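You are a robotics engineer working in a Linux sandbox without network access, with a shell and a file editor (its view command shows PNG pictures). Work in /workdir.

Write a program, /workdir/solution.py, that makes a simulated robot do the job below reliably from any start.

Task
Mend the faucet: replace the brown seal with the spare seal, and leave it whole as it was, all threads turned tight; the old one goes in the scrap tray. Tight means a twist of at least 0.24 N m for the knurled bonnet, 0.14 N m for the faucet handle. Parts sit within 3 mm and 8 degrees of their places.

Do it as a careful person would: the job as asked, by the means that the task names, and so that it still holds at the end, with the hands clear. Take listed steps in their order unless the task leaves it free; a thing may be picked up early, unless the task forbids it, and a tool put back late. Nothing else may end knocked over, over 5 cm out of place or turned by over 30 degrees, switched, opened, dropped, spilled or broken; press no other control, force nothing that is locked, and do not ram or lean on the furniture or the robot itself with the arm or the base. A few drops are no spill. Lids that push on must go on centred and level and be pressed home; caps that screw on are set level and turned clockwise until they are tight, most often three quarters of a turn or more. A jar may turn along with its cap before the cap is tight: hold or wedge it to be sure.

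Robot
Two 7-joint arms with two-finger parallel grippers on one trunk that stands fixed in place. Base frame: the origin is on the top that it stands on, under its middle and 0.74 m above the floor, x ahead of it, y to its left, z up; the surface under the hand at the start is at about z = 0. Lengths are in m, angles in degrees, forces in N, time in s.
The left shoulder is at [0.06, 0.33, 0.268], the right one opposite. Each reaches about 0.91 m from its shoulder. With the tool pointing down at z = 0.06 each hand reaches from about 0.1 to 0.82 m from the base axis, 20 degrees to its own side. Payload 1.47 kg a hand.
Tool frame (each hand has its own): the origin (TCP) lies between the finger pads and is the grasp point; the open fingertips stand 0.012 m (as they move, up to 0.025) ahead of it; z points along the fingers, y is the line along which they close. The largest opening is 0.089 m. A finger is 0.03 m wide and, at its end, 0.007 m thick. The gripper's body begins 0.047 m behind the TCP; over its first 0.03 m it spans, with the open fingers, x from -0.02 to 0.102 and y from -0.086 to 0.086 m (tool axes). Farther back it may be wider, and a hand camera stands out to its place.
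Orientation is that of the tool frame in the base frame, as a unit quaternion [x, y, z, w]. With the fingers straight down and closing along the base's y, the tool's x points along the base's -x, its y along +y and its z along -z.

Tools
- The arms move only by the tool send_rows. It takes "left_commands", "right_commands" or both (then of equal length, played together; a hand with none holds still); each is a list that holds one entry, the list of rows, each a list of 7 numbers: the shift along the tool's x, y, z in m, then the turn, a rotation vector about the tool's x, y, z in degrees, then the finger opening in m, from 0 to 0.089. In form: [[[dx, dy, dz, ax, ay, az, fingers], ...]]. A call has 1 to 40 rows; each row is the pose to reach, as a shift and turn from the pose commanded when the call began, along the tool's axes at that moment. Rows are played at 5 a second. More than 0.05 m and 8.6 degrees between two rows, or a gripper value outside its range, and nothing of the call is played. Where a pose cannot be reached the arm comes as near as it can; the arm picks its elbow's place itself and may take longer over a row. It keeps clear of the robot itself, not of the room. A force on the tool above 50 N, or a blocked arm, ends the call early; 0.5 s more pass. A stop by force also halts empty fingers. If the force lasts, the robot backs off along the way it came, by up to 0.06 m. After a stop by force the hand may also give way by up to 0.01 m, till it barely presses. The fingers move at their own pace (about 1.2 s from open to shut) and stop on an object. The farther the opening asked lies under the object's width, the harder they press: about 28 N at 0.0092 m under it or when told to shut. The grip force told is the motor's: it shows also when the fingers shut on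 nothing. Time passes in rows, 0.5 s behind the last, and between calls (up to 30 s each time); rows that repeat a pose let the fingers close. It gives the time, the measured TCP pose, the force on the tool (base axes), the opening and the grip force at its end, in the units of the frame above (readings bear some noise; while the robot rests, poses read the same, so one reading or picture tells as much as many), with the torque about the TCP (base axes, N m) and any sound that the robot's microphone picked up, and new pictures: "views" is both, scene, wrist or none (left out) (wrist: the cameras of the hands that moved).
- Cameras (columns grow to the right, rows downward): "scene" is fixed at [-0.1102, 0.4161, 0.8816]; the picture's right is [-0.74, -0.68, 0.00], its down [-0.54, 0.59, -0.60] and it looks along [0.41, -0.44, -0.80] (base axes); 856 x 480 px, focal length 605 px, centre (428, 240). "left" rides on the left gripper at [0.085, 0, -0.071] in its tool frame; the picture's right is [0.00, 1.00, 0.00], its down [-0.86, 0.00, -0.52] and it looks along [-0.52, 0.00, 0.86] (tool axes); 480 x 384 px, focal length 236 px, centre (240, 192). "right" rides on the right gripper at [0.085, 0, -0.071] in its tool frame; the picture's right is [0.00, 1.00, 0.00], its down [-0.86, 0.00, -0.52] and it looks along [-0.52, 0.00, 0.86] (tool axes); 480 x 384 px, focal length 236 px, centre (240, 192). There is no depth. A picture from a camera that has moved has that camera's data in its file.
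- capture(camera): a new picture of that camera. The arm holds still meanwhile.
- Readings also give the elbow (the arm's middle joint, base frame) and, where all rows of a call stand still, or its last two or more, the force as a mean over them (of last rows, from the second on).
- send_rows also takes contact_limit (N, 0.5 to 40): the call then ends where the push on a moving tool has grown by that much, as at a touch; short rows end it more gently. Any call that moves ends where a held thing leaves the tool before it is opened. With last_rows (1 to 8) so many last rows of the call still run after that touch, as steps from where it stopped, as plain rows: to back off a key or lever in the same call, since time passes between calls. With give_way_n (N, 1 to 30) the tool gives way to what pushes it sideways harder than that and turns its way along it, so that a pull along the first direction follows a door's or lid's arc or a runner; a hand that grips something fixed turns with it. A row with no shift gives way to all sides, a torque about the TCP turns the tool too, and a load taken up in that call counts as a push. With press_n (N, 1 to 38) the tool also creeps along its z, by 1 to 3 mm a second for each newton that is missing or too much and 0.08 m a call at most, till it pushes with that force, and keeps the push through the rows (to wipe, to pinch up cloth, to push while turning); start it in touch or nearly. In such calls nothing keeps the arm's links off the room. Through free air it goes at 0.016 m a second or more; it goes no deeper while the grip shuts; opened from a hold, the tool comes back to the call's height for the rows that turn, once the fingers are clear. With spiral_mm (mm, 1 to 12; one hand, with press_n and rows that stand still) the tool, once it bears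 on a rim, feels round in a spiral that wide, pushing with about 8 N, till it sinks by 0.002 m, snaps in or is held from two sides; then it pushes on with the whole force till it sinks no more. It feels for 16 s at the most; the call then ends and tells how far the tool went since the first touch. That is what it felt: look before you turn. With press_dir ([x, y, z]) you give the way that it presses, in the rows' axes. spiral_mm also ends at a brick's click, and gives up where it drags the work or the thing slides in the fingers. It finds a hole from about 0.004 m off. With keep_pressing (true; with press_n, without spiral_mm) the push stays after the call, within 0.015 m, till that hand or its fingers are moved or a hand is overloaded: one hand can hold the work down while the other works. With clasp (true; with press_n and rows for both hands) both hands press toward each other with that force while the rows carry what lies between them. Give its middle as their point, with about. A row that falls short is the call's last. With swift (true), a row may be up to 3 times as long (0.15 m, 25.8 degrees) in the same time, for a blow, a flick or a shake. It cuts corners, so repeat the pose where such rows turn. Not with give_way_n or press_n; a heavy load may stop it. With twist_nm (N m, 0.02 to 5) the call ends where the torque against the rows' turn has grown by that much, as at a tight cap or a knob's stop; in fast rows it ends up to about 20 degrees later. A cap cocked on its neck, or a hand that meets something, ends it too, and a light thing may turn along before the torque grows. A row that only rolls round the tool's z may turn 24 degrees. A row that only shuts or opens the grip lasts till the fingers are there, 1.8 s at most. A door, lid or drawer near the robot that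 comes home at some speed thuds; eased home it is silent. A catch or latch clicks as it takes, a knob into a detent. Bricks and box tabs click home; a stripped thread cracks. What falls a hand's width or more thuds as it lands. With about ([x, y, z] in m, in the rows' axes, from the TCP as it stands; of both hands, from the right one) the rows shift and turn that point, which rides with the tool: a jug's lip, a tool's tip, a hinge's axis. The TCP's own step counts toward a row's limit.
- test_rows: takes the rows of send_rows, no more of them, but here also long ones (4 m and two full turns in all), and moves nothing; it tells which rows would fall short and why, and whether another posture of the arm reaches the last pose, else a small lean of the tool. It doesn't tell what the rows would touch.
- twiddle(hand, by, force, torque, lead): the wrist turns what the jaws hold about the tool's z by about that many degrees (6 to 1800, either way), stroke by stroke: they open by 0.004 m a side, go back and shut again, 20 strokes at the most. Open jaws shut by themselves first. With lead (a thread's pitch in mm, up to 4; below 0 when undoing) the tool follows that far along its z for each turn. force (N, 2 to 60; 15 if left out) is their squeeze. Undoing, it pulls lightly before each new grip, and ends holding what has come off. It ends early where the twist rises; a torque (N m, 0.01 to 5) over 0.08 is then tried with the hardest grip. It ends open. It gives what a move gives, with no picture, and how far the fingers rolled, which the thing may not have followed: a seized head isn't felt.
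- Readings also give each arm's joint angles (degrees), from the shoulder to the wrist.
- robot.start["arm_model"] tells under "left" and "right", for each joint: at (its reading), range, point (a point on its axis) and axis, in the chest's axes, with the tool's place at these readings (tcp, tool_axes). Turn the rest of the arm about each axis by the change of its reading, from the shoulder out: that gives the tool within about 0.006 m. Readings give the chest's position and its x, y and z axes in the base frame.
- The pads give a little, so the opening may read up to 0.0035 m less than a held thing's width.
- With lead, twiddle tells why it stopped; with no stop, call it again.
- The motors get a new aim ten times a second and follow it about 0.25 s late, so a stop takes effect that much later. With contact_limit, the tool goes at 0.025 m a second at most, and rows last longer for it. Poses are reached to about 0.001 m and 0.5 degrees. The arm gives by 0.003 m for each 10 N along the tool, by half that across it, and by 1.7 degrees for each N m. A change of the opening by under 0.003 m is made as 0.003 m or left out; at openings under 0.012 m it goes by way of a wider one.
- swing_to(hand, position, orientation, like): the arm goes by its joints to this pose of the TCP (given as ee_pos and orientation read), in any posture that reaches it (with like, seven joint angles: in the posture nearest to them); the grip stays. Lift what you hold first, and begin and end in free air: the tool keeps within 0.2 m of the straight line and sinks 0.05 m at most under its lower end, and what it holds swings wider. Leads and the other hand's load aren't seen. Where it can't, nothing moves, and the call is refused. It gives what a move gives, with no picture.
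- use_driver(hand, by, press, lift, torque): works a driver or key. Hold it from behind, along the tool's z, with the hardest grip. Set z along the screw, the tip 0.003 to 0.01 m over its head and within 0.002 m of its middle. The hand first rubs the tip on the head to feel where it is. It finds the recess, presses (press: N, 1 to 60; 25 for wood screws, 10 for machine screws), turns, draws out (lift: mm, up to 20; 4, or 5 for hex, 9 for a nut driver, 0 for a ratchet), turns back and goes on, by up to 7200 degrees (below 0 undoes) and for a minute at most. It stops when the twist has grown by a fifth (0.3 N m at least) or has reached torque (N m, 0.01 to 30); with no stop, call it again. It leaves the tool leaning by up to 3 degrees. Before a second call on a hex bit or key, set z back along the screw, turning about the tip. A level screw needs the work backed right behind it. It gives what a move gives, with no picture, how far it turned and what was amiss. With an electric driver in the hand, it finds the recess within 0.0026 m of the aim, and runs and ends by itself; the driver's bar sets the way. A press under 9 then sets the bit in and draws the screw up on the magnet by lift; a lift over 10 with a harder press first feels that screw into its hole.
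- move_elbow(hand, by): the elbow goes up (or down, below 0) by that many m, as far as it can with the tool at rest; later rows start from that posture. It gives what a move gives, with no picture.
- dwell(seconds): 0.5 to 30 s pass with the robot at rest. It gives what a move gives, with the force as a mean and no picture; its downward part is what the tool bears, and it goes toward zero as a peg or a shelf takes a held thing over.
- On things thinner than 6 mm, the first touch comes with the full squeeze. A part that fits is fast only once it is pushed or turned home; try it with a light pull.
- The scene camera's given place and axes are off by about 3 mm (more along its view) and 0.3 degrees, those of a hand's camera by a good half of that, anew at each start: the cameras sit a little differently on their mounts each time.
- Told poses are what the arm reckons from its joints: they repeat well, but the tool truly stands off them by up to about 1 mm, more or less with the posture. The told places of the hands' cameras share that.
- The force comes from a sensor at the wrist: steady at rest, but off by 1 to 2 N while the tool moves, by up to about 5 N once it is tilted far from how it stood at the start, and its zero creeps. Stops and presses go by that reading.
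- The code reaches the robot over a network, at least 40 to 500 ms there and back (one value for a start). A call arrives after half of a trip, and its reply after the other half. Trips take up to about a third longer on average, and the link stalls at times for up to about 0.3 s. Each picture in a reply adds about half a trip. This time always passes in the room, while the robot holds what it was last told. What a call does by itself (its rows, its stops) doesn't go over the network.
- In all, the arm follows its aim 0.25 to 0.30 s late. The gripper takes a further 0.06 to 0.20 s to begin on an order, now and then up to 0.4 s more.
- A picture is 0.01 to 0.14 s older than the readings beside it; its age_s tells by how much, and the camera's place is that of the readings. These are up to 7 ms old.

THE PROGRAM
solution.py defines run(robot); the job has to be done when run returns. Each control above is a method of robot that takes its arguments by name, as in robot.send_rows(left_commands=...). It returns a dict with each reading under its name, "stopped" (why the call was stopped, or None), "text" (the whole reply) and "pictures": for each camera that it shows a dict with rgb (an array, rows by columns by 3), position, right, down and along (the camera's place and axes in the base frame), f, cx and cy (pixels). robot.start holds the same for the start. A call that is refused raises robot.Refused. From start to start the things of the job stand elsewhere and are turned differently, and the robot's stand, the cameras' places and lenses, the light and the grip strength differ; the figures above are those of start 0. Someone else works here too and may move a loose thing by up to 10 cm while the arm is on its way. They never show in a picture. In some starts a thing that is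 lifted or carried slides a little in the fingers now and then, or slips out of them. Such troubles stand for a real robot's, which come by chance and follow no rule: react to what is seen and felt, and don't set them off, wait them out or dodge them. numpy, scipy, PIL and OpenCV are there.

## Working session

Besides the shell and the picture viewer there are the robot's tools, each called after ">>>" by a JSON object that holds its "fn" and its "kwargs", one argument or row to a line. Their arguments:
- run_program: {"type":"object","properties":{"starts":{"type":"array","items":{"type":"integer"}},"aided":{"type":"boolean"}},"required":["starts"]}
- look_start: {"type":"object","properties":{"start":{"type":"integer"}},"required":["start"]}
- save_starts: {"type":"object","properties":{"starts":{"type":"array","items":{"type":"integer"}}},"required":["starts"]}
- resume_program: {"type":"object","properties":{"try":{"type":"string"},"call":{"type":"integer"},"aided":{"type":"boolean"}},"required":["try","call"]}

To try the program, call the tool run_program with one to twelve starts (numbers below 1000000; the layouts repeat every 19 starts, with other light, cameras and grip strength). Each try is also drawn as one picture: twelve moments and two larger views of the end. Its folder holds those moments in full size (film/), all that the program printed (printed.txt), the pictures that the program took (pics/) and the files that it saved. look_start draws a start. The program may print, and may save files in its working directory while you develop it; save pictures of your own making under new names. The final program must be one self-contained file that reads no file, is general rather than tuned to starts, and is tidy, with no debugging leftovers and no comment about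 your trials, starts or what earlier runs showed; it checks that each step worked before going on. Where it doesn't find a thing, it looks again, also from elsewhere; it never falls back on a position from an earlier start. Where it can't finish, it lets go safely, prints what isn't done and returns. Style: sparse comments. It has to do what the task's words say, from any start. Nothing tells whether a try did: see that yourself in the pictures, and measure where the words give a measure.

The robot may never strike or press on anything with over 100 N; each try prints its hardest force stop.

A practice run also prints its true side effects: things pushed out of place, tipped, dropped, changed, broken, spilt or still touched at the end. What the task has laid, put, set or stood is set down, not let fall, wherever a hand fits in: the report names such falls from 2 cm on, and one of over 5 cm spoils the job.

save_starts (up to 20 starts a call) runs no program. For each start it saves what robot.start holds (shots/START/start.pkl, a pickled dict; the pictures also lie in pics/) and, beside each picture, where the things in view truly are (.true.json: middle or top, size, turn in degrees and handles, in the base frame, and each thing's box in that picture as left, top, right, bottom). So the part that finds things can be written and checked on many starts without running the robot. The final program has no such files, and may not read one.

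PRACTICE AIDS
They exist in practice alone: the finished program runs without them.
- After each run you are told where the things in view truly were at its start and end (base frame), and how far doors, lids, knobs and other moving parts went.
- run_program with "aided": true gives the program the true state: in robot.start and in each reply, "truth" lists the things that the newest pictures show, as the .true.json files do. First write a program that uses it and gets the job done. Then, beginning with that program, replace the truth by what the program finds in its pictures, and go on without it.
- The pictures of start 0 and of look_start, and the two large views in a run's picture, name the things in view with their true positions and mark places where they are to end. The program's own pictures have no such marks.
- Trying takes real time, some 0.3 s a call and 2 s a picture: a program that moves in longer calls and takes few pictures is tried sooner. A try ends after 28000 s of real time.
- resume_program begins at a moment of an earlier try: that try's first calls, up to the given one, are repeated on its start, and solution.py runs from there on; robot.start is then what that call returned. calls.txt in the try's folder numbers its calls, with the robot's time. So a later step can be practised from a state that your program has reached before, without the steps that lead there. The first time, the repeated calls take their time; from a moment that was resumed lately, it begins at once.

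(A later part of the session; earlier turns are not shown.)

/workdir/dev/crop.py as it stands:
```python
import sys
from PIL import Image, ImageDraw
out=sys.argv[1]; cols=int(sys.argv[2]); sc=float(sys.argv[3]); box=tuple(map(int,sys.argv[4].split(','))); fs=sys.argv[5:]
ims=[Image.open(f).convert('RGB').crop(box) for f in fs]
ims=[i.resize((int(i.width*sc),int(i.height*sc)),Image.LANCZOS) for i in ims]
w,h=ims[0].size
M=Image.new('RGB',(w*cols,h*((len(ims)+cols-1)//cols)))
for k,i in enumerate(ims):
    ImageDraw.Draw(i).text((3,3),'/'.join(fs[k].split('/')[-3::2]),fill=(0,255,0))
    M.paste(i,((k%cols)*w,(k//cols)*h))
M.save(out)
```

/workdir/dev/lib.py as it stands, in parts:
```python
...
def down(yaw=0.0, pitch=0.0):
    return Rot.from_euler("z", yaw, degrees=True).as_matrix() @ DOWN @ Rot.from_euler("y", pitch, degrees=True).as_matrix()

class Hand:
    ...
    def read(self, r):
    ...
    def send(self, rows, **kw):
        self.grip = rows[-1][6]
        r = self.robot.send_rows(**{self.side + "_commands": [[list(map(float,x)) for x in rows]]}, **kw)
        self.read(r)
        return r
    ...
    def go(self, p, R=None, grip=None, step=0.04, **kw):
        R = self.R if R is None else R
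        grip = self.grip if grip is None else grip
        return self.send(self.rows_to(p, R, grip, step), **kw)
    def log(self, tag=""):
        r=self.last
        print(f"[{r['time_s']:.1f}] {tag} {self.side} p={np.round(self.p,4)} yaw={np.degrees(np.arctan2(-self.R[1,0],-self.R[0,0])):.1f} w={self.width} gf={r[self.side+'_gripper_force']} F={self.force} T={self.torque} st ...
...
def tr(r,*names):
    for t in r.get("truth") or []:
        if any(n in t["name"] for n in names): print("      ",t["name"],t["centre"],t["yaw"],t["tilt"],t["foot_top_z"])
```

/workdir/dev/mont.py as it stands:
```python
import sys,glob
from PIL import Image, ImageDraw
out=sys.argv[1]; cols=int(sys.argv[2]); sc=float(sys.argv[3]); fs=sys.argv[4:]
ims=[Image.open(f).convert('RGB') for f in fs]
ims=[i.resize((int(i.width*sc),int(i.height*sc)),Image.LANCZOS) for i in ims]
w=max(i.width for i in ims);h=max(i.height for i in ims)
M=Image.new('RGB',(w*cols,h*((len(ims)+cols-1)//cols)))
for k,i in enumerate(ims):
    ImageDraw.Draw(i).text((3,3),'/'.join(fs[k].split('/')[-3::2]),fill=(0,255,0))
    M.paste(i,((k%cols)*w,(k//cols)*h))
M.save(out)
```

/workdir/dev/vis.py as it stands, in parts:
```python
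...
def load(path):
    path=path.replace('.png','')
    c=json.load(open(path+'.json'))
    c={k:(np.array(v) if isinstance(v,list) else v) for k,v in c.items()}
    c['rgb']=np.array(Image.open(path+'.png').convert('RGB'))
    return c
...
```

```bash
cd /workdir; cat runs/010_start0/printed.txt | paste - - | cut -c1-220 | head -14
```

```text
[343.1] deeper left p=[0.2699 0.0453 0.1023] yaw=-0.1 w=0.0354 gf=0.0 F=[0.2 0.4 0. ] T=[-0.07  0.02  0.  ] stop=	[344.9] seal grip left p=[0.2699 0.0451 0.1024] yaw=-0.1 w=0.0228 gf=27.8 F=[ 0.1 -0.8  0.4] T=[-0.08  0. 
       brown seal [0.27, 0.045, 0.081] -90.0 0 [0.076, 0.085]	[346.0] up left p=[0.2699 0.0451 0.1024] yaw=-0.1 w=0.0228 gf=27.6 F=[ 2.5 -3.4  0.4] T=[-0.08 -0.02 -0.01] stop=
       brown seal [0.27, 0.045, 0.081] -90.0 0 [0.076, 0.085]	[347.0] up left p=[0.2698 0.0451 0.1024] yaw=-0.1 w=0.0228 gf=28.0 F=[ 2.9 -4.4 -2.3] T=[-0.16 -0.09 -0.01] stop=
       brown seal [0.27, 0.045, 0.081] -90.0 0 [0.076, 0.085]	[348.0] up left p=[0.2698 0.0451 0.1024] yaw=-0.1 w=0.0228 gf=28.3 F=[ 3.  -4.2 -2.5] T=[-0.19 -0.09 -0.01] stop=
       brown seal [0.27, 0.045, 0.081] -90.0 0 [0.076, 0.085]	[349.0] up left p=[0.2697 0.0455 0.1027] yaw=-0.1 w=0.0228 gf=28.0 F=[ 2.3 -3.7 -3.4] T=[-0.13 -0.05 -0.01] stop=
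       brown seal [0.27, 0.045, 0.081] -90.0 0 [0.076, 0.085]	[350.1] up left p=[0.2696 0.0456 0.1028] yaw=-0.1 w=0.0228 gf=28.1 F=[ 3.  -4.6 -5.7] T=[-0.13 -0.05 -0.01] stop=
       brown seal [0.27, 0.045, 0.081] -90.0 0 [0.076, 0.085]	[351.1] up left p=[0.2696 0.0456 0.1028] yaw=-0.1 w=0.0228 gf=27.9 F=[ 3.6 -5.8 -8.6] T=[-0.18 -0.09  0.  ] stop=
       brown seal [0.27, 0.045, 0.081] -90.0 0 [0.076, 0.085]	[352.1] up left p=[0.2697 0.0457 0.1029] yaw=-0.1 w=0.0228 gf=27.9 F=[  4.5  -6.9 -11.2] T=[-0.19 -0.06  0.  ] stop=
       brown seal [0.27, 0.045, 0.081] -90.0 0 [0.077, 0.086]	[353.1] up left p=[0.2697 0.0457 0.1031] yaw=-0.1 w=0.0228 gf=27.9 F=[  5.1  -8.  -13.3] T=[-0.2  -0.08  0.  ] stop=
       brown seal [0.27, 0.045, 0.081] -90.0 0 [0.077, 0.086]	[354.2] up left p=[0.2696 0.0455 0.1038] yaw=-0.1 w=0.0228 gf=27.8 F=[  5.   -8.2 -14. ] T=[-0.2  -0.07  0.  ] stop=
       brown seal [0.27, 0.045, 0.082] -90.0 0 [0.078, 0.087]	[355.2] up left p=[0.2695 0.0455 0.1051] yaw=-0.1 w=0.0228 gf=28.3 F=[  5.   -8.3 -17.8] T=[-0.18 -0.09  0.  ] stop=
       brown seal [0.27, 0.045, 0.083] -90.0 0 [0.078, 0.088]	[356.4] up left p=[0.2696 0.0457 0.1057] yaw=-0.1 w=0.0228 gf=27.9 F=[  5.5  -8.  -18.5] T=[-0.26 -0.09 -0.01] stop=
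       brown seal [0.27, 0.045, 0.084] -90.0 0 [0.079, 0.088]	[357.4] up left p=[0.2698 0.0457 0.1063] yaw=-0.1 w=0.0228 gf=27.6 F=[  5.8  -8.4 -18.4] T=[-0.22 -0.08  0.  ] stop=
       brown seal [0.27, 0.045, 0.084] -90.0 1 [0.08, 0.089]	[358.4] up left p=[0.2695 0.0455 0.108 ] yaw=-0.1 w=0.0228 gf=27.9 F=[  5.5  -9.  -18.6] T=[-0.2  -0.11  0.  ] stop=
```

```bash
cd /workdir; cat dev/lib.py > solution.py; cat >> solution.py <<'E'

def run(robot):
    L = Hand(robot, "left")
    r=L.send([[0,0,0.0015,0,0,0,0.035]]*2); L.log("deeper")
    g=0.0
    r=L.send([[0,0,0,0,0,0,g]]*4); L.log("seal grip"); tr(r,"brown")
    r=L.send([[0,0,0,0,0,-5*j,g] for j in range(1,7)]); L.log("twist"); tr(r,"brown")
    r=L.send([[0,0,0,0,0,5*j,g] for j in range(1,7)]); L.log("twist"); tr(r,"brown")
    for k in range(4):
        r=L.send([[0,0,-0.0005*j,0,0,(-1)**(k+1)*5*j,g] for j in range(1,7)]); L.log("twist up"); tr(r,"brown")
    for k in range(5):
        r=L.send([[0,0,-0.001*j,0,0,0,g] for j in range(1,4)],give_way_n=2); L.log("giveway up"); tr(r,"brown")
    print(r["text"])
    for k in range(8):
        r=L.send([[0,0,-0.001*j,0,0,0,g] for j in range(1,4)]); L.log("up"); tr(r,"brown")
E
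```

```text
(no output)
```

>>> {"fn": "resume_program", "kwargs": {
  "try": "008_start0",
  "call": 99,
  "aided": true
}}

```text
start 0: the program ran to its end; ended at 372 s after 21 calls; force stops 0; side effects: bt worn is still touched; picture: runs/011_start0/film.png
truly, at the start (base frame, m): spare seal middle [0.264, 0.3, 0.015], turned -166.0 degrees; knurled bonnet middle [0.27, 0.045, 0.08], turned -90.0 degrees; faucet handle middle [0.27, 0.045, 0.14], turned -90.0 degrees; scrap top [0.29, -0.255, 0.004], turned -90.0 degrees; faucet leaflet middle [0.512, 0.123, 0.133], turned -77.0 degrees; scrap tray middle [0.29, -0.255, 0.01], turned -90.0 degrees
truly, at the end (base frame, m): knurled bonnet middle [0.291, 0.402, 0.027], turned 90.0 degrees; faucet handle middle [0.291, 0.178, 0.045], turned 91.0 degrees; brown seal middle [0.27, 0.044, 0.131], turned -90.0 degrees; scrap top [0.29, -0.255, 0.004], turned -90.0 degrees; faucet leaflet middle [0.512, 0.123, 0.133], turned -77.0 degrees; scrap tray middle [0.29, -0.255, 0.01], turned -90.0 degrees
gf=27.9 F=[  0.2  -0.1 -10.7] T=[-0.02 -0.01 -0.01] stop=
       brown seal [0.27, 0.045, 0.101] -90.0 1 [0.096, 0.105]
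[362.0] giveway up left p=[0.27   0.0447 0.1258] yaw=0.1 w=0.0228 gf=28.0 F=[ -0.7   1.7 -10.8] T=[-0.04  0.06  0.  ] stop=
       brown seal [0.27, 0.045, 0.104] -90.0 1 [0.099, 0.109]
time_s: 362.0
left_ee_pos: [0.27, 0.0447, 0.1258]
left_orientation: [-0.001, 1.0, 0.006, -0.007]
left_wrist_force: [-0.7, 1.7, -10.8]
left_ft_torque: [-0.04, 0.06, 0.0]
left_width: 0.0228
left_gripper_force: 28.0
left_joint angles: [73.0, -13.1, -19.6, 148.1, -5.8, 45.4, -121.9]
left_elbow: [0.071, 0.353, 0.5649]
right_ee_pos: [0.2994, -0.3498, 0.3701]
right_orientation: [0.0, 1.0, 0.0, 0.0]
right_wrist_force: [-0.4, -0.4, 0.2]
right_ft_torque: [0.05, -0.06, -0.01]
right_width: 0.0887
right_gripper_force: 0.0
right_joint angles: [40.8, -52.5, -23.7, 129.4, -18.9, 100.2, -157.6]
right_elbow: [-0.08, -0.4791, 0.4839]
left joints allow a turn about the tool's z of: [90.0, -310.0]
chest position: [0.0001, -0.0, 0.2678]
chest axes: [[1.0, 0.0, -0.0001], [0.0, 1.0, 0.0], [0.0001, 0.0, 1.0]]
[363.2] up left p=[0.2702 0.0445 0.1286] yaw=0.1 w=0.0228 gf=28.1 F=[  0.5   0.  -10.9] T=[-0.05  0.04  0.  ] stop=
       brown seal [0.27, 0.045, 0.107] -90.0 1 [0.102, 0.111]
[364.5] up left p=[0.2701 0.0445 0.1315] yaw=0.1 w=0.0228 gf=28.0 F=[ -1.1   1.8 -10.7] T=[-0.07  0.02  0.  ] stop=
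       brown seal [0.27, 0.045, 0.11] -90.0 1 [0.105, 0.114]
[365.7] up left p=[0.2702 0.0449 0.1344] yaw=0.1 w=0.0228 gf=27.6 F=[  0.2   0.3 -10.6] T=[-0.06 -0.01  0.  ] stop=
       brown seal [0.27, 0.045, 0.113] -90.0 1 [0.108, 0.117]
[366.9] up left p=[0.2705 0.0446 0.1389] yaw=0.1 w=0.0228 gf=27.9 F=[ 0.3  0.3 -9. ] T=[-0.06  0.04  0.  ] stop=
       brown seal [0.27, 0.045, 0.117] -90.0 1 [0.112, 0.122]
[368.1] up left p=[0.2706 0.0437 0.1447] yaw=0.1 w=0.0228 gf=27.8 F=[ 0.   0.6 -0.1] T=[-0.08 -0.01  0.  ] stop=
       brown seal [0.27, 0.044, 0.123] -90.0 1 [0.118, 0.127]
[369.4] up left p=[0.2704 0.0443 0.1473] yaw=0.1 w=0.0228 gf=27.9 F=[0.2 0.2 0.1] T=[-0.03  0.03  0.  ] stop=
       brown seal [0.27, 0.044, 0.125] -90.0 1 [0.121, 0.13]
[370.6] up left p=[0.2702 0.0443 0.1501] yaw=0.1 w=0.0228 gf=27.7 F=[0.2 0.6 0. ] T=[-0.08  0.02 -0.01] stop=
       brown seal [0.27, 0.044, 0.128] -90.0 1 [0.123, 0.133]
[371.8] up left p=[0.2702 0.0442 0.1533] yaw=0.1 w=0.0228 gf=28.2 F=[0.3 0.2 0. ] T=[-0.03  0.04 -0.01] stop=
       brown seal [0.27, 0.044, 0.131] -90.0 1 [0.126, 0.136]
```

```bash
cd /workdir; grep "^\[\|brown\|gave\|way" runs/011_start0/printed.txt | cut -c1-200 | head -26
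```

```text
[343.1] deeper left p=[0.2699 0.0453 0.1023] yaw=-0.1 w=0.0354 gf=0.0 F=[0.2 0.4 0. ] T=[-0.07  0.02  0.  ] stop=
[344.9] seal grip left p=[0.2699 0.0451 0.1024] yaw=-0.1 w=0.0228 gf=27.8 F=[ 0.1 -0.8  0.4] T=[-0.08  0.   -0.01] stop=
       brown seal [0.27, 0.045, 0.081] -90.0 0 [0.076, 0.085]
[346.8] twist left p=[0.2694 0.0453 0.1024] yaw=29.9 w=0.0228 gf=28.2 F=[0.5 0.7 0.7] T=[-0.12  0.03 -0.03] stop=
       brown seal [0.269, 0.045, 0.081] -60.0 0 [0.076, 0.085]
[348.6] twist left p=[0.2698 0.0455 0.1023] yaw=0.2 w=0.0228 gf=28.1 F=[0.3 0.5 0.2] T=[-0.08 -0.03  0.03] stop=
       brown seal [0.27, 0.045, 0.081] -90.0 0 [0.076, 0.085]
[350.4] twist up left p=[0.2695 0.0454 0.1031] yaw=30.0 w=0.0228 gf=28.1 F=[ 0.8 -1.3 -4.9] T=[-0.09 -0.02 -0.02] stop=
       brown seal [0.269, 0.045, 0.081] -60.0 0 [0.077, 0.086]
[352.2] twist up left p=[0.2697 0.0454 0.105 ] yaw=0.3 w=0.0228 gf=27.5 F=[ 2.  -0.6 -8.4] T=[-0.07  0.01  0.02] stop=
       brown seal [0.27, 0.045, 0.083] -90.0 0 [0.079, 0.088]
[354.1] twist up left p=[0.2696 0.0451 0.1082] yaw=29.9 w=0.0228 gf=27.8 F=[ 0.6 -0.5 -8.1] T=[-0.08  0.02 -0.01] stop=
       brown seal [0.269, 0.045, 0.086] -60.0 0 [0.082, 0.091]
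[355.9] twist up left p=[0.2698 0.0454 0.1111] yaw=0.2 w=0.0228 gf=28.2 F=[ 0.9 -0.3 -8.7] T=[-0.1   0.    0.02] stop=
       brown seal [0.27, 0.045, 0.089] -90.0 0 [0.085, 0.094]
[357.1] giveway up left p=[0.2695 0.0455 0.1128] yaw=0.1 w=0.0228 gf=28.4 F=[  2.1  -2.6 -13.3] T=[-0.14  0.01  0.  ] stop=
       brown seal [0.27, 0.045, 0.091] -90.0 0 [0.086, 0.095]
[358.3] giveway up left p=[0.2702 0.0452 0.1163] yaw=0.1 w=0.0228 gf=28.0 F=[ -0.7   0.6 -10.7] T=[-0.02  0.02  0.  ] stop=
       brown seal [0.27, 0.045, 0.094] -90.0 1 [0.09, 0.099]
[359.6] giveway up left p=[0.2702 0.0454 0.1192] yaw=0.1 w=0.0228 gf=28.0 F=[  0.4   0.2 -11.4] T=[-0.14  0.    0.  ] stop=
       brown seal [0.27, 0.045, 0.097] -90.0 1 [0.093, 0.102]
[360.8] giveway up left p=[0.2703 0.0451 0.1225] yaw=0.1 w=0.0228 gf=27.9 F=[  0.2  -0.1 -10.7] T=[-0.02 -0.01 -0.01] stop=
       brown seal [0.27, 0.045, 0.101] -90.0 1 [0.096, 0.105]
[362.0] giveway up left p=[0.27   0.0447 0.1258] yaw=0.1 w=0.0228 gf=28.0 F=[ -0.7   1.7 -10.8] T=[-0.04  0.06  0.  ] stop=
       brown seal [0.27, 0.045, 0.104] -90.0 1 [0.099, 0.109]
[363.2] up left p=[0.2702 0.0445 0.1286] yaw=0.1 w=0.0228 gf=28.1 F=[  0.5   0.  -10.9] T=[-0.05  0.04  0.  ] stop=
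```

```bash
cd /workdir; tail -1 runs/011_start0/calls.txt; cat dev/lib.py > solution.py; cat >> solution.py <<'E'

def run(robot):
    L = Hand(robot, "left"); R=Hand(robot,"right"); L.grip=0.0
    R.go([0.25,-0.6,0.3])
    L.go([0.27,0.045,0.17],down()); L.go([0.29,-0.255,0.15],views="wrist"); L.log()
    r=L.go([0.29,-0.255,0.05]); r=L.go([0.29,-0.255,0.02],step=0.002,contact_limit=3); L.log("tray"); tr(r,"brown")
    L.send([[0,0,0,0,0,0,0.04]]); r=L.go([0.29,-0.255,0.2],views="wrist"); tr(r,"brown")
    L.go([0.264,0.3,0.2]); L.go([0.264,0.3,0.1],down(45),views="wrist"); L.go([0.264,0.3,0.045],down(45),grip=0.034,views="wrist"); L.go([0.264,0.3,0.0365],down(45),views="wrist")
    r=L.send([[0,0,0,0,0,0,0.0]]*3,views="wrist"); L.log("spare"); tr(r,"spare")
    r=L.go([0.264,0.3,0.17],views="wrist"); L.log(); tr(r,"spare")
    r=L.go([0.27,0.045,0.17],down()); L.log(); tr(r,"spare")
    r=L.go([0.27,0.045,0.152],down(),views="wrist"); L.log(); tr(r,"spare")
    for k in range(6):
        r=L.send([[0,0,0.001*j,0,0,0,0] for j in range(1,4)]); L.log("down"); tr(r,"spare")
    for k in range(13):
        r=L.send([[0,0,0.0005*j,0,0,(-1)**(k+1)*5*j,0] for j in range(1,7)]); L.log("twist down"); tr(r,"spare")
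        if L.force[2]>22: break
    robot.capture(camera="left")
E
```

```text
120 371.8 s send_rows
```

>>> {"fn": "resume_program", "kwargs": {
  "try": "011_start0",
  "call": 120,
  "aided": true
}}

```text
start 0: the program ran to its end; ended at 431 s after 35 calls; force stops 0; side effects: bt seal is still touched; picture: runs/012_start0/film.png
truly, at the start (base frame, m): spare seal middle [0.264, 0.3, 0.015], turned -166.0 degrees; knurled bonnet middle [0.27, 0.045, 0.08], turned -90.0 degrees; faucet handle middle [0.27, 0.045, 0.14], turned -90.0 degrees; scrap top [0.29, -0.255, 0.004], turned -90.0 degrees; faucet leaflet middle [0.512, 0.123, 0.133], turned -77.0 degrees; scrap tray middle [0.29, -0.255, 0.01], turned -90.0 degrees
truly, at the end (base frame, m): spare seal middle [0.271, 0.045, 0.081], turned -174.0 degrees; white pressure ring middle [0.29, 0.328, 0.014], turned -90.0 degrees; knurled bonnet middle [0.291, 0.402, 0.027], turned 90.0 degrees; faucet handle middle [0.291, 0.178, 0.045], turned 91.0 degrees; brown seal middle [0.29, -0.255, 0.009], turned -78.0 degrees; scrap top [0.29, -0.255, 0.004], turned -90.0 degrees; faucet leaflet middle [0.512, 0.123, 0.133], turned -77.0 degrees; scrap tray middle [0.29, -0.255, 0.01], turned -90.0 degrees
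0 w=0.0211 gf=27.6 F=[-1.1  4.2 10.9] T=[ 0.01  0.16 -0.01] stop=
       spare seal [0.27, 0.044, 0.117] 158.0 1 [0.113, 0.122]
[409.0] twist down left p=[0.2708 0.0448 0.1347] yaw=29.9 w=0.0211 gf=28.2 F=[-2.2  4.1  8.9] T=[ 0.01  0.07 -0.03] stop=
       spare seal [0.27, 0.045, 0.113] -172.0 0 [0.108, 0.117]
[410.8] twist down left p=[0.2705 0.0447 0.1314] yaw=-0.0 w=0.0211 gf=27.8 F=[-2.4  4.1  9.7] T=[0.   0.06 0.04] stop=
       spare seal [0.27, 0.044, 0.11] 158.0 0 [0.105, 0.114]
[412.6] twist down left p=[0.271  0.0451 0.1284] yaw=30.0 w=0.0211 gf=27.9 F=[-2.3  4.   9.4] T=[ 0.03  0.08 -0.04] stop=
       spare seal [0.27, 0.045, 0.106] -172.0 0 [0.102, 0.111]
[414.5] twist down left p=[0.2703 0.0444 0.1253] yaw=0.2 w=0.0211 gf=27.6 F=[-1.8  3.   8. ] T=[0.02 0.01 0.03] stop=
       spare seal [0.27, 0.044, 0.103] 158.0 0 [0.099, 0.108]
[416.3] twist down left p=[0.2707 0.045  0.1222] yaw=29.9 w=0.0211 gf=27.9 F=[-2.1  4.1  9.2] T=[ 0.01  0.07 -0.03] stop=
       spare seal [0.27, 0.045, 0.1] -172.0 0 [0.096, 0.105]
[418.1] twist down left p=[0.2705 0.0447 0.119 ] yaw=0.3 w=0.0211 gf=27.4 F=[-2.   3.4  7.8] T=[0.01 0.09 0.02] stop=
       spare seal [0.27, 0.045, 0.097] 158.0 0 [0.093, 0.102]
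[419.9] twist down left p=[0.2706 0.0448 0.1161] yaw=29.7 w=0.0211 gf=28.3 F=[-1.6  3.1  7.2] T=[-0.01  0.07 -0.03] stop=
       spare seal [0.27, 0.045, 0.094] -172.0 0 [0.09, 0.099]
[421.8] twist down left p=[0.2703 0.0444 0.1129] yaw=0.3 w=0.0211 gf=27.9 F=[-2.2  4.   9.2] T=[0.02 0.11 0.03] stop=
       spare seal [0.27, 0.044, 0.091] 158.0 0 [0.087, 0.096]
[423.6] twist down left p=[0.2707 0.045  0.11  ] yaw=30.0 w=0.0211 gf=27.4 F=[-2.3  3.1  7.7] T=[ 0.01  0.04 -0.05] stop=
       spare seal [0.27, 0.045, 0.088] -172.0 0 [0.084, 0.093]
[425.4] twist down left p=[0.2704 0.0446 0.107 ] yaw=0.3 w=0.0211 gf=27.6 F=[-2.2  3.7  8.3] T=[0.   0.04 0.02] stop=
       spare seal [0.27, 0.044, 0.085] 158.0 0 [0.081, 0.09]
[427.2] twist down left p=[0.2706 0.0451 0.1039] yaw=30.0 w=0.0211 gf=27.7 F=[-1.8  3.5  8. ] T=[-0.01  0.06 -0.05] stop=
       spare seal [0.27, 0.045, 0.082] -172.0 0 [0.077, 0.087]
[429.1] twist down left p=[0.2704 0.0447 0.1019] yaw=0.2 w=0.0211 gf=27.7 F=[-2.9  3.8 10.1] T=[0.07 0.06 0.09] stop=
       spare seal [0.27, 0.045, 0.081] 159.0 0 [0.076, 0.085]
[431.0] twist down left p=[0.271  0.0454 0.1011] yaw=29.9 w=0.0218 gf=27.5 F=[-2.9  8.5 16.5] T=[ 0.16  0.   -0.13] stop=
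       spare seal [0.271, 0.045, 0.081] -174.0 0 [0.076, 0.085]
```

```bash
cd /workdir; cat runs/012_start0/printed.txt | cut -c1-200 | head -32
```

```text
[377.1]  left p=[ 0.2891 -0.2551  0.1512] yaw=0.1 w=0.0224 gf=27.9 F=[0.4 0.7 0. ] T=[-0.1   0.06  0.  ] stop=
[381.4] tray left p=[ 0.2896 -0.2551  0.0296] yaw=0.1 w=0.0224 gf=27.6 F=[0.4 0.3 0.4] T=[-0.07  0.02  0.  ] stop=stopped in row 13 (left hand): the force on the tool changed by as muc
       brown seal [0.29, -0.255, 0.009] -78.0 0 [0.004, 0.013]
       brown seal [0.29, -0.255, 0.009] -78.0 0 [0.004, 0.013]
[394.5] spare left p=[0.2644 0.2999 0.0364] yaw=44.9 w=0.016 gf=27.7 F=[0.1 0.6 0.3] T=[-0.08  0.01  0.  ] stop=
       spare seal [0.264, 0.3, 0.015] -160.0 0 [0.01, 0.019]
[396.7]  left p=[0.2643 0.2995 0.1696] yaw=45.0 w=0.0156 gf=28.1 F=[0.1 0.4 0.4] T=[-0.05  0.02  0.  ] stop=
       spare seal [0.264, 0.299, 0.148] -157.0 1 [0.143, 0.153]
[398.9]  left p=[0.2689 0.0451 0.1695] yaw=-0.1 w=0.0156 gf=27.7 F=[-0.1  0.6  0.1] T=[-0.06 -0.01  0.  ] stop=
       spare seal [0.269, 0.045, 0.148] 158.0 0 [0.143, 0.152]
[399.8]  left p=[0.2701 0.0455 0.1516] yaw=0.0 w=0.0156 gf=27.9 F=[0.5 0.  0.6] T=[0.02 0.09 0.  ] stop=
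       spare seal [0.27, 0.045, 0.13] 158.0 0 [0.125, 0.135]
[401.0] down left p=[0.2702 0.0453 0.1489] yaw=0.0 w=0.0156 gf=27.9 F=[0.4 0.4 0.1] T=[-0.07  0.05  0.  ] stop=
       spare seal [0.27, 0.045, 0.127] 158.0 0 [0.123, 0.132]
[402.2] down left p=[0.2703 0.0451 0.1457] yaw=0.0 w=0.0156 gf=27.3 F=[0.5 0.4 0.5] T=[-0.04  0.07  0.  ] stop=
       spare seal [0.27, 0.045, 0.124] 158.0 0 [0.119, 0.128]
[403.5] down left p=[0.2704 0.0453 0.1427] yaw=0.0 w=0.0156 gf=28.2 F=[0.2 0.3 0.2] T=[-0.05  0.03 -0.01] stop=
       spare seal [0.27, 0.045, 0.121] 158.0 0 [0.116, 0.126]
[404.7] down left p=[0.2705 0.0451 0.1414] yaw=0.0 w=0.0201 gf=29.1 F=[-0.5  1.4  3.5] T=[-0.05  0.04  0.  ] stop=
       spare seal [0.27, 0.045, 0.119] 158.0 0 [0.115, 0.124]
[405.9] down left p=[0.2706 0.0445 0.1404] yaw=0.0 w=0.0211 gf=28.1 F=[-0.6  2.1  6.6] T=[-0.02  0.02 -0.01] stop=
       spare seal [0.27, 0.044, 0.119] 158.0 1 [0.114, 0.123]
[407.1] down left p=[0.2706 0.0442 0.1392] yaw=0.0 w=0.0211 gf=27.6 F=[-1.1  4.2 10.9] T=[ 0.01  0.16 -0.01] stop=
       spare seal [0.27, 0.044, 0.117] 158.0 1 [0.113, 0.122]
[409.0] twist down left p=[0.2708 0.0448 0.1347] yaw=29.9 w=0.0211 gf=28.2 F=[-2.2  4.1  8.9] T=[ 0.01  0.07 -0.03] stop=
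       spare seal [0.27, 0.045, 0.113] -172.0 0 [0.108, 0.117]
[410.8] twist down left p=[0.2705 0.0447 0.1314] yaw=-0.0 w=0.0211 gf=27.8 F=[-2.4  4.1  9.7] T=[0.   0.06 0.04] stop=
       spare seal [0.27, 0.044, 0.11] 158.0 0 [0.105, 0.114]
[412.6] twist down left p=[0.271  0.0451 0.1284] yaw=30.0 w=0.0211 gf=27.9 F=[-2.3  4.   9.4] T=[ 0.03  0.08 -0.04] stop=
       spare seal [0.27, 0.045, 0.106] -172.0 0 [0.102, 0.111]
[414.5] twist down left p=[0.2703 0.0444 0.1253] yaw=0.2 w=0.0211 gf=27.6 F=[-1.8  3.   8. ] T=[0.02 0.01 0.03] stop=
       spare seal [0.27, 0.044, 0.103] 158.0 0 [0.099, 0.108]
```

```bash
cd /workdir; python3 dev/crop.py pics/a.png 7 2 180,150,300,320 $(ls runs/012_start0/pics/*left.png | tail -7); tail -3 runs/012_start0/calls.txt
cat dev/lib.py > solution.py; cat >> solution.py <<'E'

def S(r):
    print("   ", " | ".join(l for l in r["text"].split("\n") if not l.startswith(("right","chest","left_elbow","left_orient","left_joint","left joints","left_ee","left_wrist","left_ft","left_width","left_gripper"))))
def run(robot):
    L = Hand(robot, "left"); L.grip=0.0
    L.send([[0,0,0,0,0,0,0.036]]); L.go([0.27,0.045,0.17],down(),views="wrist")
    L.go([0.29,0.3275,0.17]); L.go([0.29,0.3275,0.06],views="wrist"); L.go([0.29,0.3275,0.0365])
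    r=L.send([[0,0,0,0,0,0,0.013]]*2,views="wrist"); L.log("ring"); tr(r,"ring")
    L.go([0.29,0.3275,0.045],step=0.003); L.go([0.29,0.3275,0.17]); L.go([0.27,0.045,0.17]); r=L.go([0.27,0.045,0.15],down(),views="wrist"); L.log(); tr(r,"ring")
    r=L.go([0.27,0.045,0.105],step=0.002,contact_limit=6,views="wrist"); L.log("ring set"); tr(r,"ring","spare")
    L.send([[0,0,0,0,0,0,0.05]]); r=L.go([0.27,0.045,0.17],down(),views="wrist"); tr(r,"ring","spare")
    L.go([0.29,0.4025,0.17]); L.go([0.29,0.4025,0.08],views="wrist"); L.go([0.29,0.4025,0.045])
    r=L.send([[0,0,0,0,0,0,0.02]]*2,views="wrist"); L.log("bonnet"); tr(r,"bonnet")
    L.go([0.29,0.4025,0.18]); L.go([0.27,0.045,0.18]); r=L.go([0.27,0.045,0.165],down(),views="wrist"); L.log(); tr(r,"bonnet")
    r=L.go([0.27,0.045,0.095],step=0.002,contact_limit=6,views="wrist"); L.log("bonnet set"); tr(r,"bonnet")
    for k in range(4):
        r=L.read(robot.twiddle(hand="left", by=1800, force=40, lead=1.6, torque=0.36)); L.log(); S(r); tr(r,"bonnet")
        if "stopped" in r["text"]: break
    r=robot.capture(camera="left")
E
```

```text
153 429.1 s send_rows
154 431.0 s send_rows
155 431.0 s capture
```

View /workdir/pics/a.png

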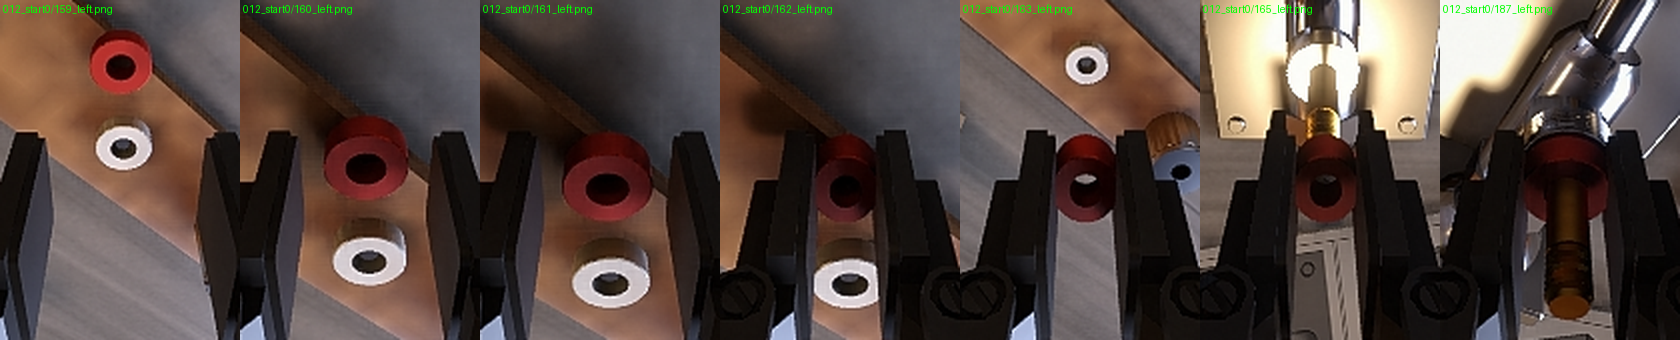

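>>> {"fn": "resume_program", "kwargs": {
  "try": "012_start0",
  "call": 153,
  "aided": true
}}

```text
start 0: the program ran to its end; ended at 587 s after 24 calls; force stops 0; side effects: none; picture: runs/013_start0/film.png
truly, at the start (base frame, m): spare seal middle [0.264, 0.3, 0.015], turned -166.0 degrees; knurled bonnet middle [0.27, 0.045, 0.08], turned -90.0 degrees; faucet handle middle [0.27, 0.045, 0.14], turned -90.0 degrees; scrap top [0.29, -0.255, 0.004], turned -90.0 degrees; faucet leaflet middle [0.512, 0.123, 0.133], turned -77.0 degrees; scrap tray middle [0.29, -0.255, 0.01], turned -90.0 degrees
truly, at the end (base frame, m): spare seal middle [0.397, -0.216, 0.011], turned 95.0 degrees; knurled bonnet middle [0.27, 0.045, 0.08], turned -121.0 degrees; faucet handle middle [0.291, 0.178, 0.045], turned 91.0 degrees; brown seal middle [0.29, -0.256, 0.009], turned -90.0 degrees; scrap top [0.29, -0.255, 0.004], turned -90.0 degrees; faucet leaflet middle [0.512, 0.123, 0.133], turned -77.0 degrees; scrap tray middle [0.29, -0.255, 0.01], turned -90.0 degrees
[439.4] ring left p=[0.2904 0.3276 0.0367] yaw=-0.2 w=0.0228 gf=25.6 F=[0.1 0.4 0.4] T=[-0.06  0.02  0.  ] stop=
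       white pressure ring [0.29, 0.328, 0.014] -90.0 0 [0.01, 0.018]
[445.3]  left p=[0.2704 0.0455 0.15  ] yaw=-0.2 w=0.0228 gf=26.1 F=[0.2 0.1 0.2] T=[-0.01  0.03  0.  ] stop=
       white pressure ring [0.27, 0.046, 0.127] -90.0 0 [0.123, 0.132]
[450.5] ring set left p=[0.2698 0.0446 0.1051] yaw=-0.2 w=0.0228 gf=26.1 F=[0.2 0.3 0.5] T=[-0.03  0.02  0.  ] stop=
       spare seal [0.397, -0.216, 0.011] 95.0 90 [-0.004, 0.026]
       white pressure ring [0.27, 0.045, 0.082] -90.0 0 [0.078, 0.087]
       spare seal [0.397, -0.216, 0.011] 95.0 90 [-0.004, 0.026]
       white pressure ring [0.27, 0.044, 0.08] -90.0 0 [0.076, 0.084]
[459.2] bonnet left p=[0.2904 0.4022 0.0448] yaw=0.3 w=0.0347 gf=27.7 F=[0.2 0.  0.5] T=[-0.07  0.04 -0.01] stop=
       knurled bonnet [0.291, 0.402, 0.027] 90.0 0 [0.01, 0.043]
[464.9]  left p=[0.2705 0.0457 0.1653] yaw=-0.2 w=0.0347 gf=27.5 F=[-0.1  0.  -0.6] T=[-0.01  0.    0.  ] stop=
       knurled bonnet [0.271, 0.046, 0.147] 89.0 0 [0.13, 0.163]
[471.7] bonnet set left p=[0.2702 0.0448 0.1109] yaw=-0.2 w=0.0347 gf=27.6 F=[-0.1  0.6  0.6] T=[-0.06  0.   -0.01] stop=stopped in row 31 (left hand): the force on the tool changed by as muc
       knurled bonnet [0.271, 0.045, 0.092] 89.0 0 [0.076, 0.109]
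[538.0]  left p=[0.2695 0.045  0.1062] yaw=-30.7 w=0.0524 gf=0.1 F=[-0.2  0.3  0.7] T=[-0.05 -0.03 -0.01] stop=
    time_s: 538.0 | left_mean force: [-0.03, 0.18, 0.45] | fingers rolled: 930.0 | strokes: 6
       knurled bonnet [0.27, 0.045, 0.082] -120.0 0 [0.065, 0.098]
[587.3]  left p=[0.2701 0.0446 0.1049] yaw=129.9 w=0.0527 gf=0.0 F=[ 0.  -0.1  0.5] T=[0.02 0.   0.  ] stop=the twist at the wrist rose to the torque asked for
    time_s: 587.3 | left_mean force: [-0.06, 0.09, 0.48] | fingers rolled: 361.0 | strokes: 5 | stopped: the twist at the wrist rose to the torque asked for
       knurled bonnet [0.27, 0.045, 0.08] -121.0 0 [0.064, 0.097]
```

```bash
cd /workdir; sed -n '150,160p' runs/013_start0/calls.txt; ls runs/013_start0/film; ls runs/013_start0/pics | grep png | tr '\n' ' '; python3 dev/mont.py pics/a.png 3 0.9 $(ls runs/013_start0/pics/*left.png | head -6)
```

```text
150 424.8 s send_rows
151 426.7 s send_rows
152 428.6 s send_rows
153 430.4 s send_rows
154 432.1 s send_rows
155 433.2 s send_rows
156 435.7 s send_rows
157 436.9 s send_rows
158 437.8 s send_rows
159 439.4 s send_rows
160 440.6 s send_rows
00_371s.png
01_390s.png
02_390s.png
03_412s.png
04_436s.png
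05_436s.png
06_459s.png
07_459s.png
08_538s.png
09_587s.png
10_587s.png
11_587s.png
188_left.png 191_left.png 193_left.png 197_left.png 198_left.png 200_left.png 202_left.png 204_left.png 208_left.png 209_left.png 214_left.png 
```

View /workdir/pics/a.png

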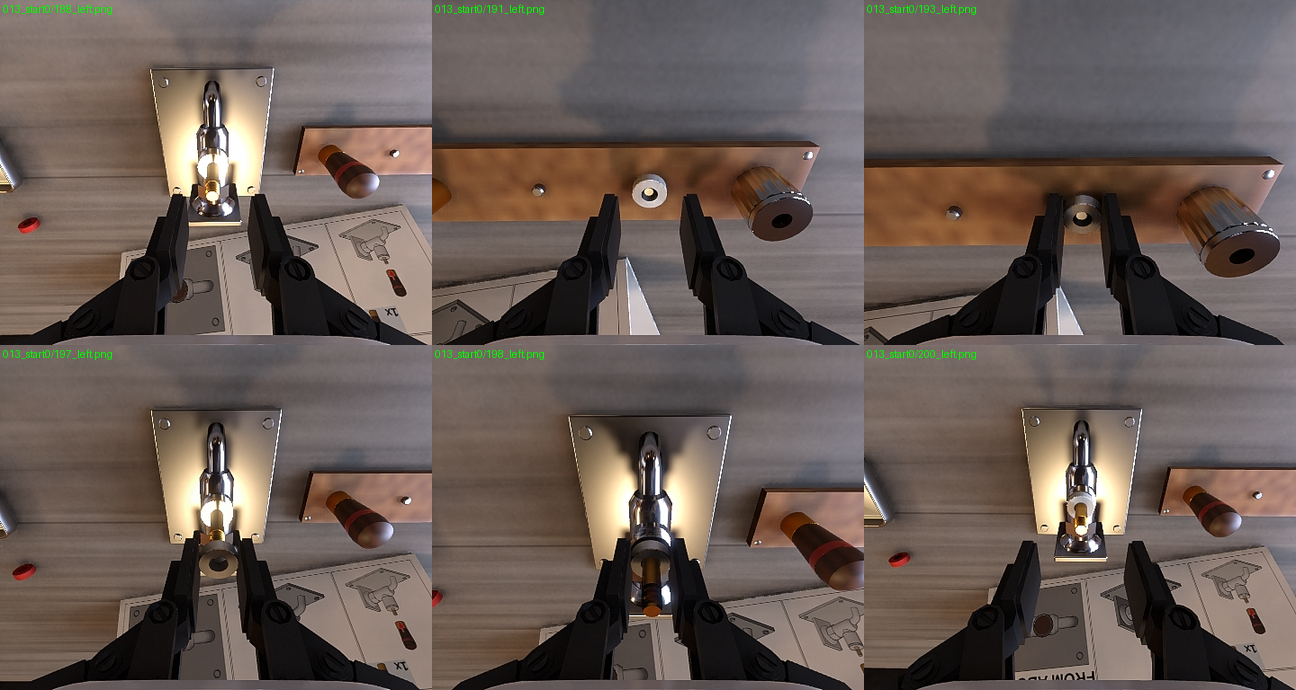

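```bash
cd /workdir; python3 dev/mont.py pics/a.png 2 0.9 runs/013_start0/film/0{1,3}*.png; diff <(cut -d' ' -f1,2 runs/012_start0/calls.txt) <(cut -d' ' -f1,2 runs/013_start0/calls.txt) | head -5;  paste <(cut -d' ' -f1,2 runs/012_start0/calls.txt) <(cut -d' ' -f2 runs/013_start0/calls.txt) | sed -n '118,145p' | tr '\n' ';'
```

```text
126c126
< 126 382.7
---
> 126 382.6
128,155c128,177
118 369.4	369.4;119 370.6	370.6;120 371.8	371.8;121 374.0	374.0;122 374.8	374.8;123 377.1	377.1;124 378.4	378.4;125 381.4	381.4;126 382.7	382.6;127 384.4	384.4;128 388.7	388.6;129 390.6	390.5;130 391.8	391.5;131 392.6	392.4;132 394.5	394.2;133 396.7	396.5;134 398.9	399.4;135 399.8	401.0;136 401.0	402.3;137 402.2	403.5;138 403.5	404.8;139 404.7	406.0;140 405.9	407.2;141 407.1	408.4;142 409.0	410.2;143 410.8	412.1;144 412.6	413.9;145 414.5	415.7;
```

View /workdir/pics/a.png

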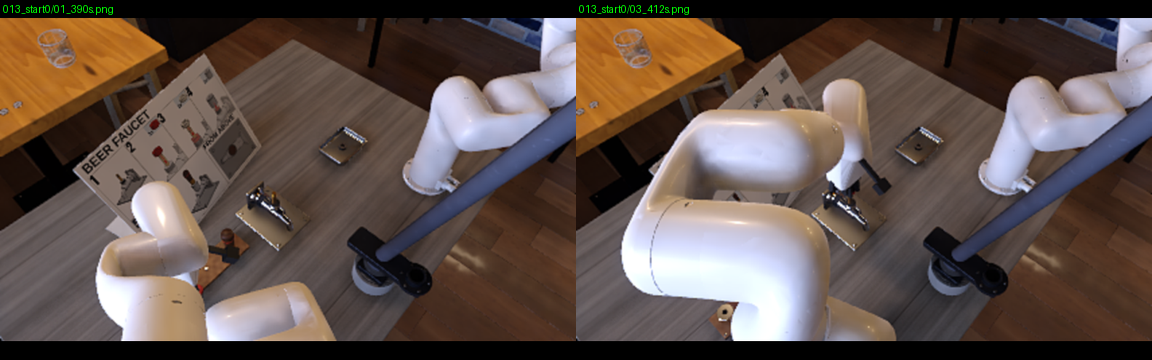

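```bash
cd /workdir; cat dev/lib.py > solution.py; cat >> solution.py <<'E'

def run(robot):
    L = Hand(robot, "left"); R=Hand(robot,"right")
    R.go([0.25,-0.55,0.3]); L.go([0.3,0.2,0.2])
    def test(H,pts):
        rows=[]
        for p,yaw in pts:
            d=H.R.T@(np.array(p)-H.p); rows.append([*map(float,d),0,0,float(-yaw),0.04])
        return robot.test_rows(**{H.side+"_commands":[rows]})
    r=test(L,[([0.11,0.23,0.2],0),([0.11,0.23,0.026],0)]); print(r)
    r=test(L,[([0.3,0.23,0.2],0),([0.3,0.23,0.026],0)]); print(r)
    r=test(L,[([0.19,0.1775,0.2],200),([0.19,0.1775,0.026],200)]); print(r)
    P=[(0.11,0.23),(0.035,0.126),(0.162,0.212),(0.182,0.254),(0.219,0.218),(0.112,0.116),(0.215,0.152),(0.19,0.1775),(0.19,0.2525),(0.19,0.4025),(0.24,0.2525),(0.24,0.3275),(0.24,0.4025),(0.29,0.3),(0.4,0.34)]
    def table(H):
        for p in P:
            s=""
            for yaw in (-135,-90,-45,0,45,90,135,180):
                r=test(H,[([*p,0.2],yaw),([*p,0.026],yaw)])
                t=r["text"]
                s+=f" {yaw}:"+("ok" if "short" not in t else t[t.find("short by")+9:][:5])
            print(H.side,p,s)
    table(L)
    L.go([0.3,0.6,0.3]); R.go([0.3,-0.05,0.25])
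    table(R)
E
```

```text
(no output)
```

>>> {"fn": "run_program", "kwargs": {
  "starts": [0]
}}

```text
start 0: the program ran to its end; ended at 25 s after 247 calls; force stops 0; side effects: none; picture: runs/014_start0/film.png
truly, at the start (base frame, m): spare seal middle [0.264, 0.3, 0.015], turned -166.0 degrees; knurled bonnet middle [0.27, 0.045, 0.08], turned -90.0 degrees; faucet handle middle [0.27, 0.045, 0.14], turned -90.0 degrees; scrap top [0.29, -0.255, 0.004], turned -90.0 degrees; faucet leaflet middle [0.512, 0.123, 0.133], turned -77.0 degrees; scrap tray middle [0.29, -0.255, 0.01], turned -90.0 degrees
truly, at the end (base frame, m): spare seal middle [0.264, 0.3, 0.015], turned -166.0 degrees; knurled bonnet middle [0.27, 0.045, 0.08], turned -90.0 degrees; faucet handle middle [0.27, 0.045, 0.14], turned -90.0 degrees; scrap top [0.29, -0.255, 0.004], turned -90.0 degrees; faucet leaflet middle [0.512, 0.123, 0.133], turned -77.0 degrees; scrap tray middle [0.29, -0.255, 0.01], turned -90.0 degrees
 (0.035, 0.126)  -135:ok -90:ok -45:ok 0:ok 45:ok 90:ok 135:ok 180:ok
left (0.162, 0.212)  -135:0.013 -90:0.055 -45:0.034 0:0.045 45:0.045 90:0.045 135:0.045 180:0.045
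left (0.182, 0.254)  -135:0.028 -90:0.121 -45:0.04  0:0.103 45:0.015 90:0.066 135:0.066 180:0.066
left (0.219, 0.218)  -135:0.017 -90:0.077 -45:ok 0:ok 45:ok 90:ok 135:ok 180:ok
left (0.112, 0.116)  -135:0.097 -90:ok -45:ok 0:ok 45:ok 90:ok 135:ok 180:ok
left (0.215, 0.152)  -135:0.011 -90:ok -45:ok 0:ok 45:ok 90:ok 135:ok 180:ok
left (0.19, 0.1775)  -135:0.01  -90:ok -45:ok 0:ok 45:ok 90:ok 135:ok 180:ok
left (0.19, 0.2525)  -135:0.027 -90:0.121 -45:0.032 0:0.083 45:0.109 90:0.055 135:0.055 180:0.055
left (0.19, 0.4025)  -135:0.097 -90:0.059 -45:0.02  0:0.111 45:0.048 90:0.06  135:0.117 180:0.06 
left (0.24, 0.2525)  -135:0.022 -90:0.143 -45:ok 0:ok 45:ok 90:ok 135:ok 180:ok
left (0.24, 0.3275)  -135:0.05  -90:0.017 -45:0.012 0:0.009 45:ok 90:ok 135:ok 180:ok
left (0.24, 0.4025)  -135:0.091 -90:0.053 -45:0.143 0:ok 45:ok 90:ok 135:ok 180:ok
left (0.29, 0.3)  -135:0.036 -90:0.01  -45:ok 0:ok 45:ok 90:ok 135:ok 180:ok
left (0.4, 0.34)  -135:0.075 -90:0.04  -45:ok 0:ok 45:ok 90:ok 135:ok 180:ok
right (0.11, 0.23)  -135:0.038 -90:0.058 -45:0.058 0:0.034 45:0.043 90:0.009 135:0.118 180:0.138
right (0.035, 0.126)  -135:ok -90:0.173 -45:ok 0:ok 45:ok 90:0.16  135:0.048 180:0.102
right (0.162, 0.212)  -135:0.107 -90:ok -45:0.017 0:ok 45:0.107 90:ok 135:0.09  180:0.119
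right (0.182, 0.254)  -135:0.021 -90:ok -45:0.04  0:0.173 45:0.022 90:ok 135:0.131 180:0.142
right (0.219, 0.218)  -135:ok -90:ok -45:ok 0:ok 45:ok 90:ok 135:0.089 180:0.117
right (0.112, 0.116)  -135:ok -90:ok -45:ok 0:ok 45:ok 90:0.138 135:0.034 180:0.084
right (0.215, 0.152)  -135:ok -90:ok -45:ok 0:ok 45:ok 90:0.022 135:0.046 180:0.085
right (0.19, 0.1775)  -135:ok -90:ok -45:ok 0:ok 45:ok 90:ok 135:0.06  180:0.098
right (0.19, 0.2525)  -135:0.014 -90:ok -45:0.033 0:ok 45:0.013 90:ok 135:0.128 180:0.14 
right (0.19, 0.4025)  -135:0.119 -90:0.09  -45:0.142 0:0.129 45:0.065 90:0.12  135:0.117 180:0.189
right (0.24, 0.2525)  -135:ok -90:ok -45:ok 0:ok 45:ok 90:ok 135:0.123 180:0.137
right (0.24, 0.3275)  -135:ok -90:ok -45:ok 0:0.018 45:ok 90:ok 135:0.092 180:0.197
right (0.24, 0.4025)  -135:0.061 -90:0.061 -45:0.061 0:0.061 45:0.061 90:0.062 135:0.128 180:0.195
right (0.29, 0.3)  -135:ok -90:ok -45:ok 0:ok 45:ok 90:ok 135:0.092 180:0.171
right (0.4, 0.34)  -135:0.056 -90:0.056 -45:0.056 0:0.056 45:0.054 90:0.069 135:0.137 180:0.192
```

>>> {"fn": "save_starts", "kwargs": {
  "starts": [19,20,30,37]
}}

```text
shots/19: start.pkl, pics/000_scene.true.json, pics/000_right.true.json, pics/000_left.true.json
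shots/20: start.pkl, pics/000_scene.true.json, pics/000_right.true.json, pics/000_left.true.json
shots/30: start.pkl, pics/000_scene.true.json, pics/000_right.true.json, pics/000_left.true.json
shots/37: start.pkl, pics/000_scene.true.json, pics/000_right.true.json, pics/000_left.true.json
```

```bash
cd /workdir; cat runs/014_start0/printed.txt | cut -c1-700 | head -12; python3 - <<'E'
import json,pickle
for i in (19,20,30,37):
    d={}
    for c in ['scene','left','right']:
        for th in json.load(open(f'/workdir/shots/{i}/pics/000_{c}.true.json'))['things']: d[th['name']]=th
    s=pickle.load(open(f'shots/{i}/start.pkl','rb'))
    print(i,' | '.join(f"{k[:9]} {v.get('centre')} {v['yaw']}" for k,v in d.items() if k!='scrap'), s['left_ee_pos'], s['pictures']['scene']['position'])
E
```

```text
{'stopped': None, 'text': "left hand would fall short: row 1, 2 (row 1: the arm would meet the robot's body; short by 0.033 m and 0.0 degrees; no clear posture reaches the last pose from here)", 'left hand would fall short': "row 1, 2 (row 1: the arm would meet the robot's body; short by 0.033 m and 0.0 degrees; no clear posture reaches the last pose from here)", 'pictures': {}}
{'stopped': None, 'text': 'every row is in reach', 'every row is in reach': '', 'pictures': {}}
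{'stopped': None, 'text': 'every row is in reach', 'every row is in reach': '', 'pictures': {}}
left (0.11, 0.23)  -135:0.041 -90:0.094 -45:0.085 0:0.033 45:0.064 90:0.016 135:0.015 180:0.015
left (0.035, 0.126)  -135:ok -90:ok -45:ok 0:ok 45:ok 90:ok 135:ok 180:ok
left (0.162, 0.212)  -135:0.013 -90:0.055 -45:0.034 0:0.045 45:0.045 90:0.045 135:0.045 180:0.045
left (0.182, 0.254)  -135:0.028 -90:0.121 -45:0.04  0:0.103 45:0.015 90:0.066 135:0.066 180:0.066
left (0.219, 0.218)  -135:0.017 -90:0.077 -45:ok 0:ok 45:ok 90:ok 135:ok 180:ok
left (0.112, 0.116)  -135:0.097 -90:ok -45:ok 0:ok 45:ok 90:ok 135:ok 180:ok
left (0.215, 0.152)  -135:0.011 -90:ok -45:ok 0:ok 45:ok 90:ok 135:ok 180:ok
left (0.19, 0.1775)  -135:0.01  -90:ok -45:ok 0:ok 45:ok 90:ok 135:ok 180:ok
left (0.19, 0.2525)  -135:0.027 -90:0.121 -45:0.032 0:0.083 45:0.109 90:0.055 135:0.055 180:0.055
19 spare sea [0.264, 0.3, 0.015] -166.0 | knurled b [0.27, 0.045, 0.08] -90.0 | faucet ha [0.27, 0.045, 0.14] -90.0 | faucet le [0.512, 0.123, 0.133] -77.0 | scrap tra [0.29, -0.255, 0.01] -90.0 [0.3238, 0.2212, 0.3914] [-0.0725 -0.9753  0.8455]
20 spare sea [0.301, 0.137, 0.015] 17.0 | knurled b [0.27, -0.105, 0.08] -90.0 | faucet ha [0.27, -0.105, 0.14] -90.0 | faucet le [0.566, -0.174, 0.133] -88.0 | scrap tra [0.29, -0.405, 0.01] -90.0 [0.3915, -0.0203, 0.4108] [-0.1118  0.2144  0.8948]
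30 knurled b [0.27, -0.005, 0.08] -90.0 | faucet ha [0.27, -0.005, 0.14] -90.0 | scrap tra [0.29, -0.305, 0.01] -90.0 | faucet le [0.584, 0.098, 0.133] -75.0 [0.3686, 0.1328, 0.4566] [-0.3027  0.3912  0.7942]
37 spare sea [0.095, 0.205, 0.005] -105.0 | knurled b [0.27, -0.105, 0.08] -90.0 | faucet ha [0.27, -0.105, 0.14] -90.0 | faucet le [0.55, 0.028, 0.133] -77.0 | scrap tra [0.29, -0.405, 0.01] -90.0 [0.3899, -0.0359, 0.3297] [-0.3776  0.4253  0.7047]
```

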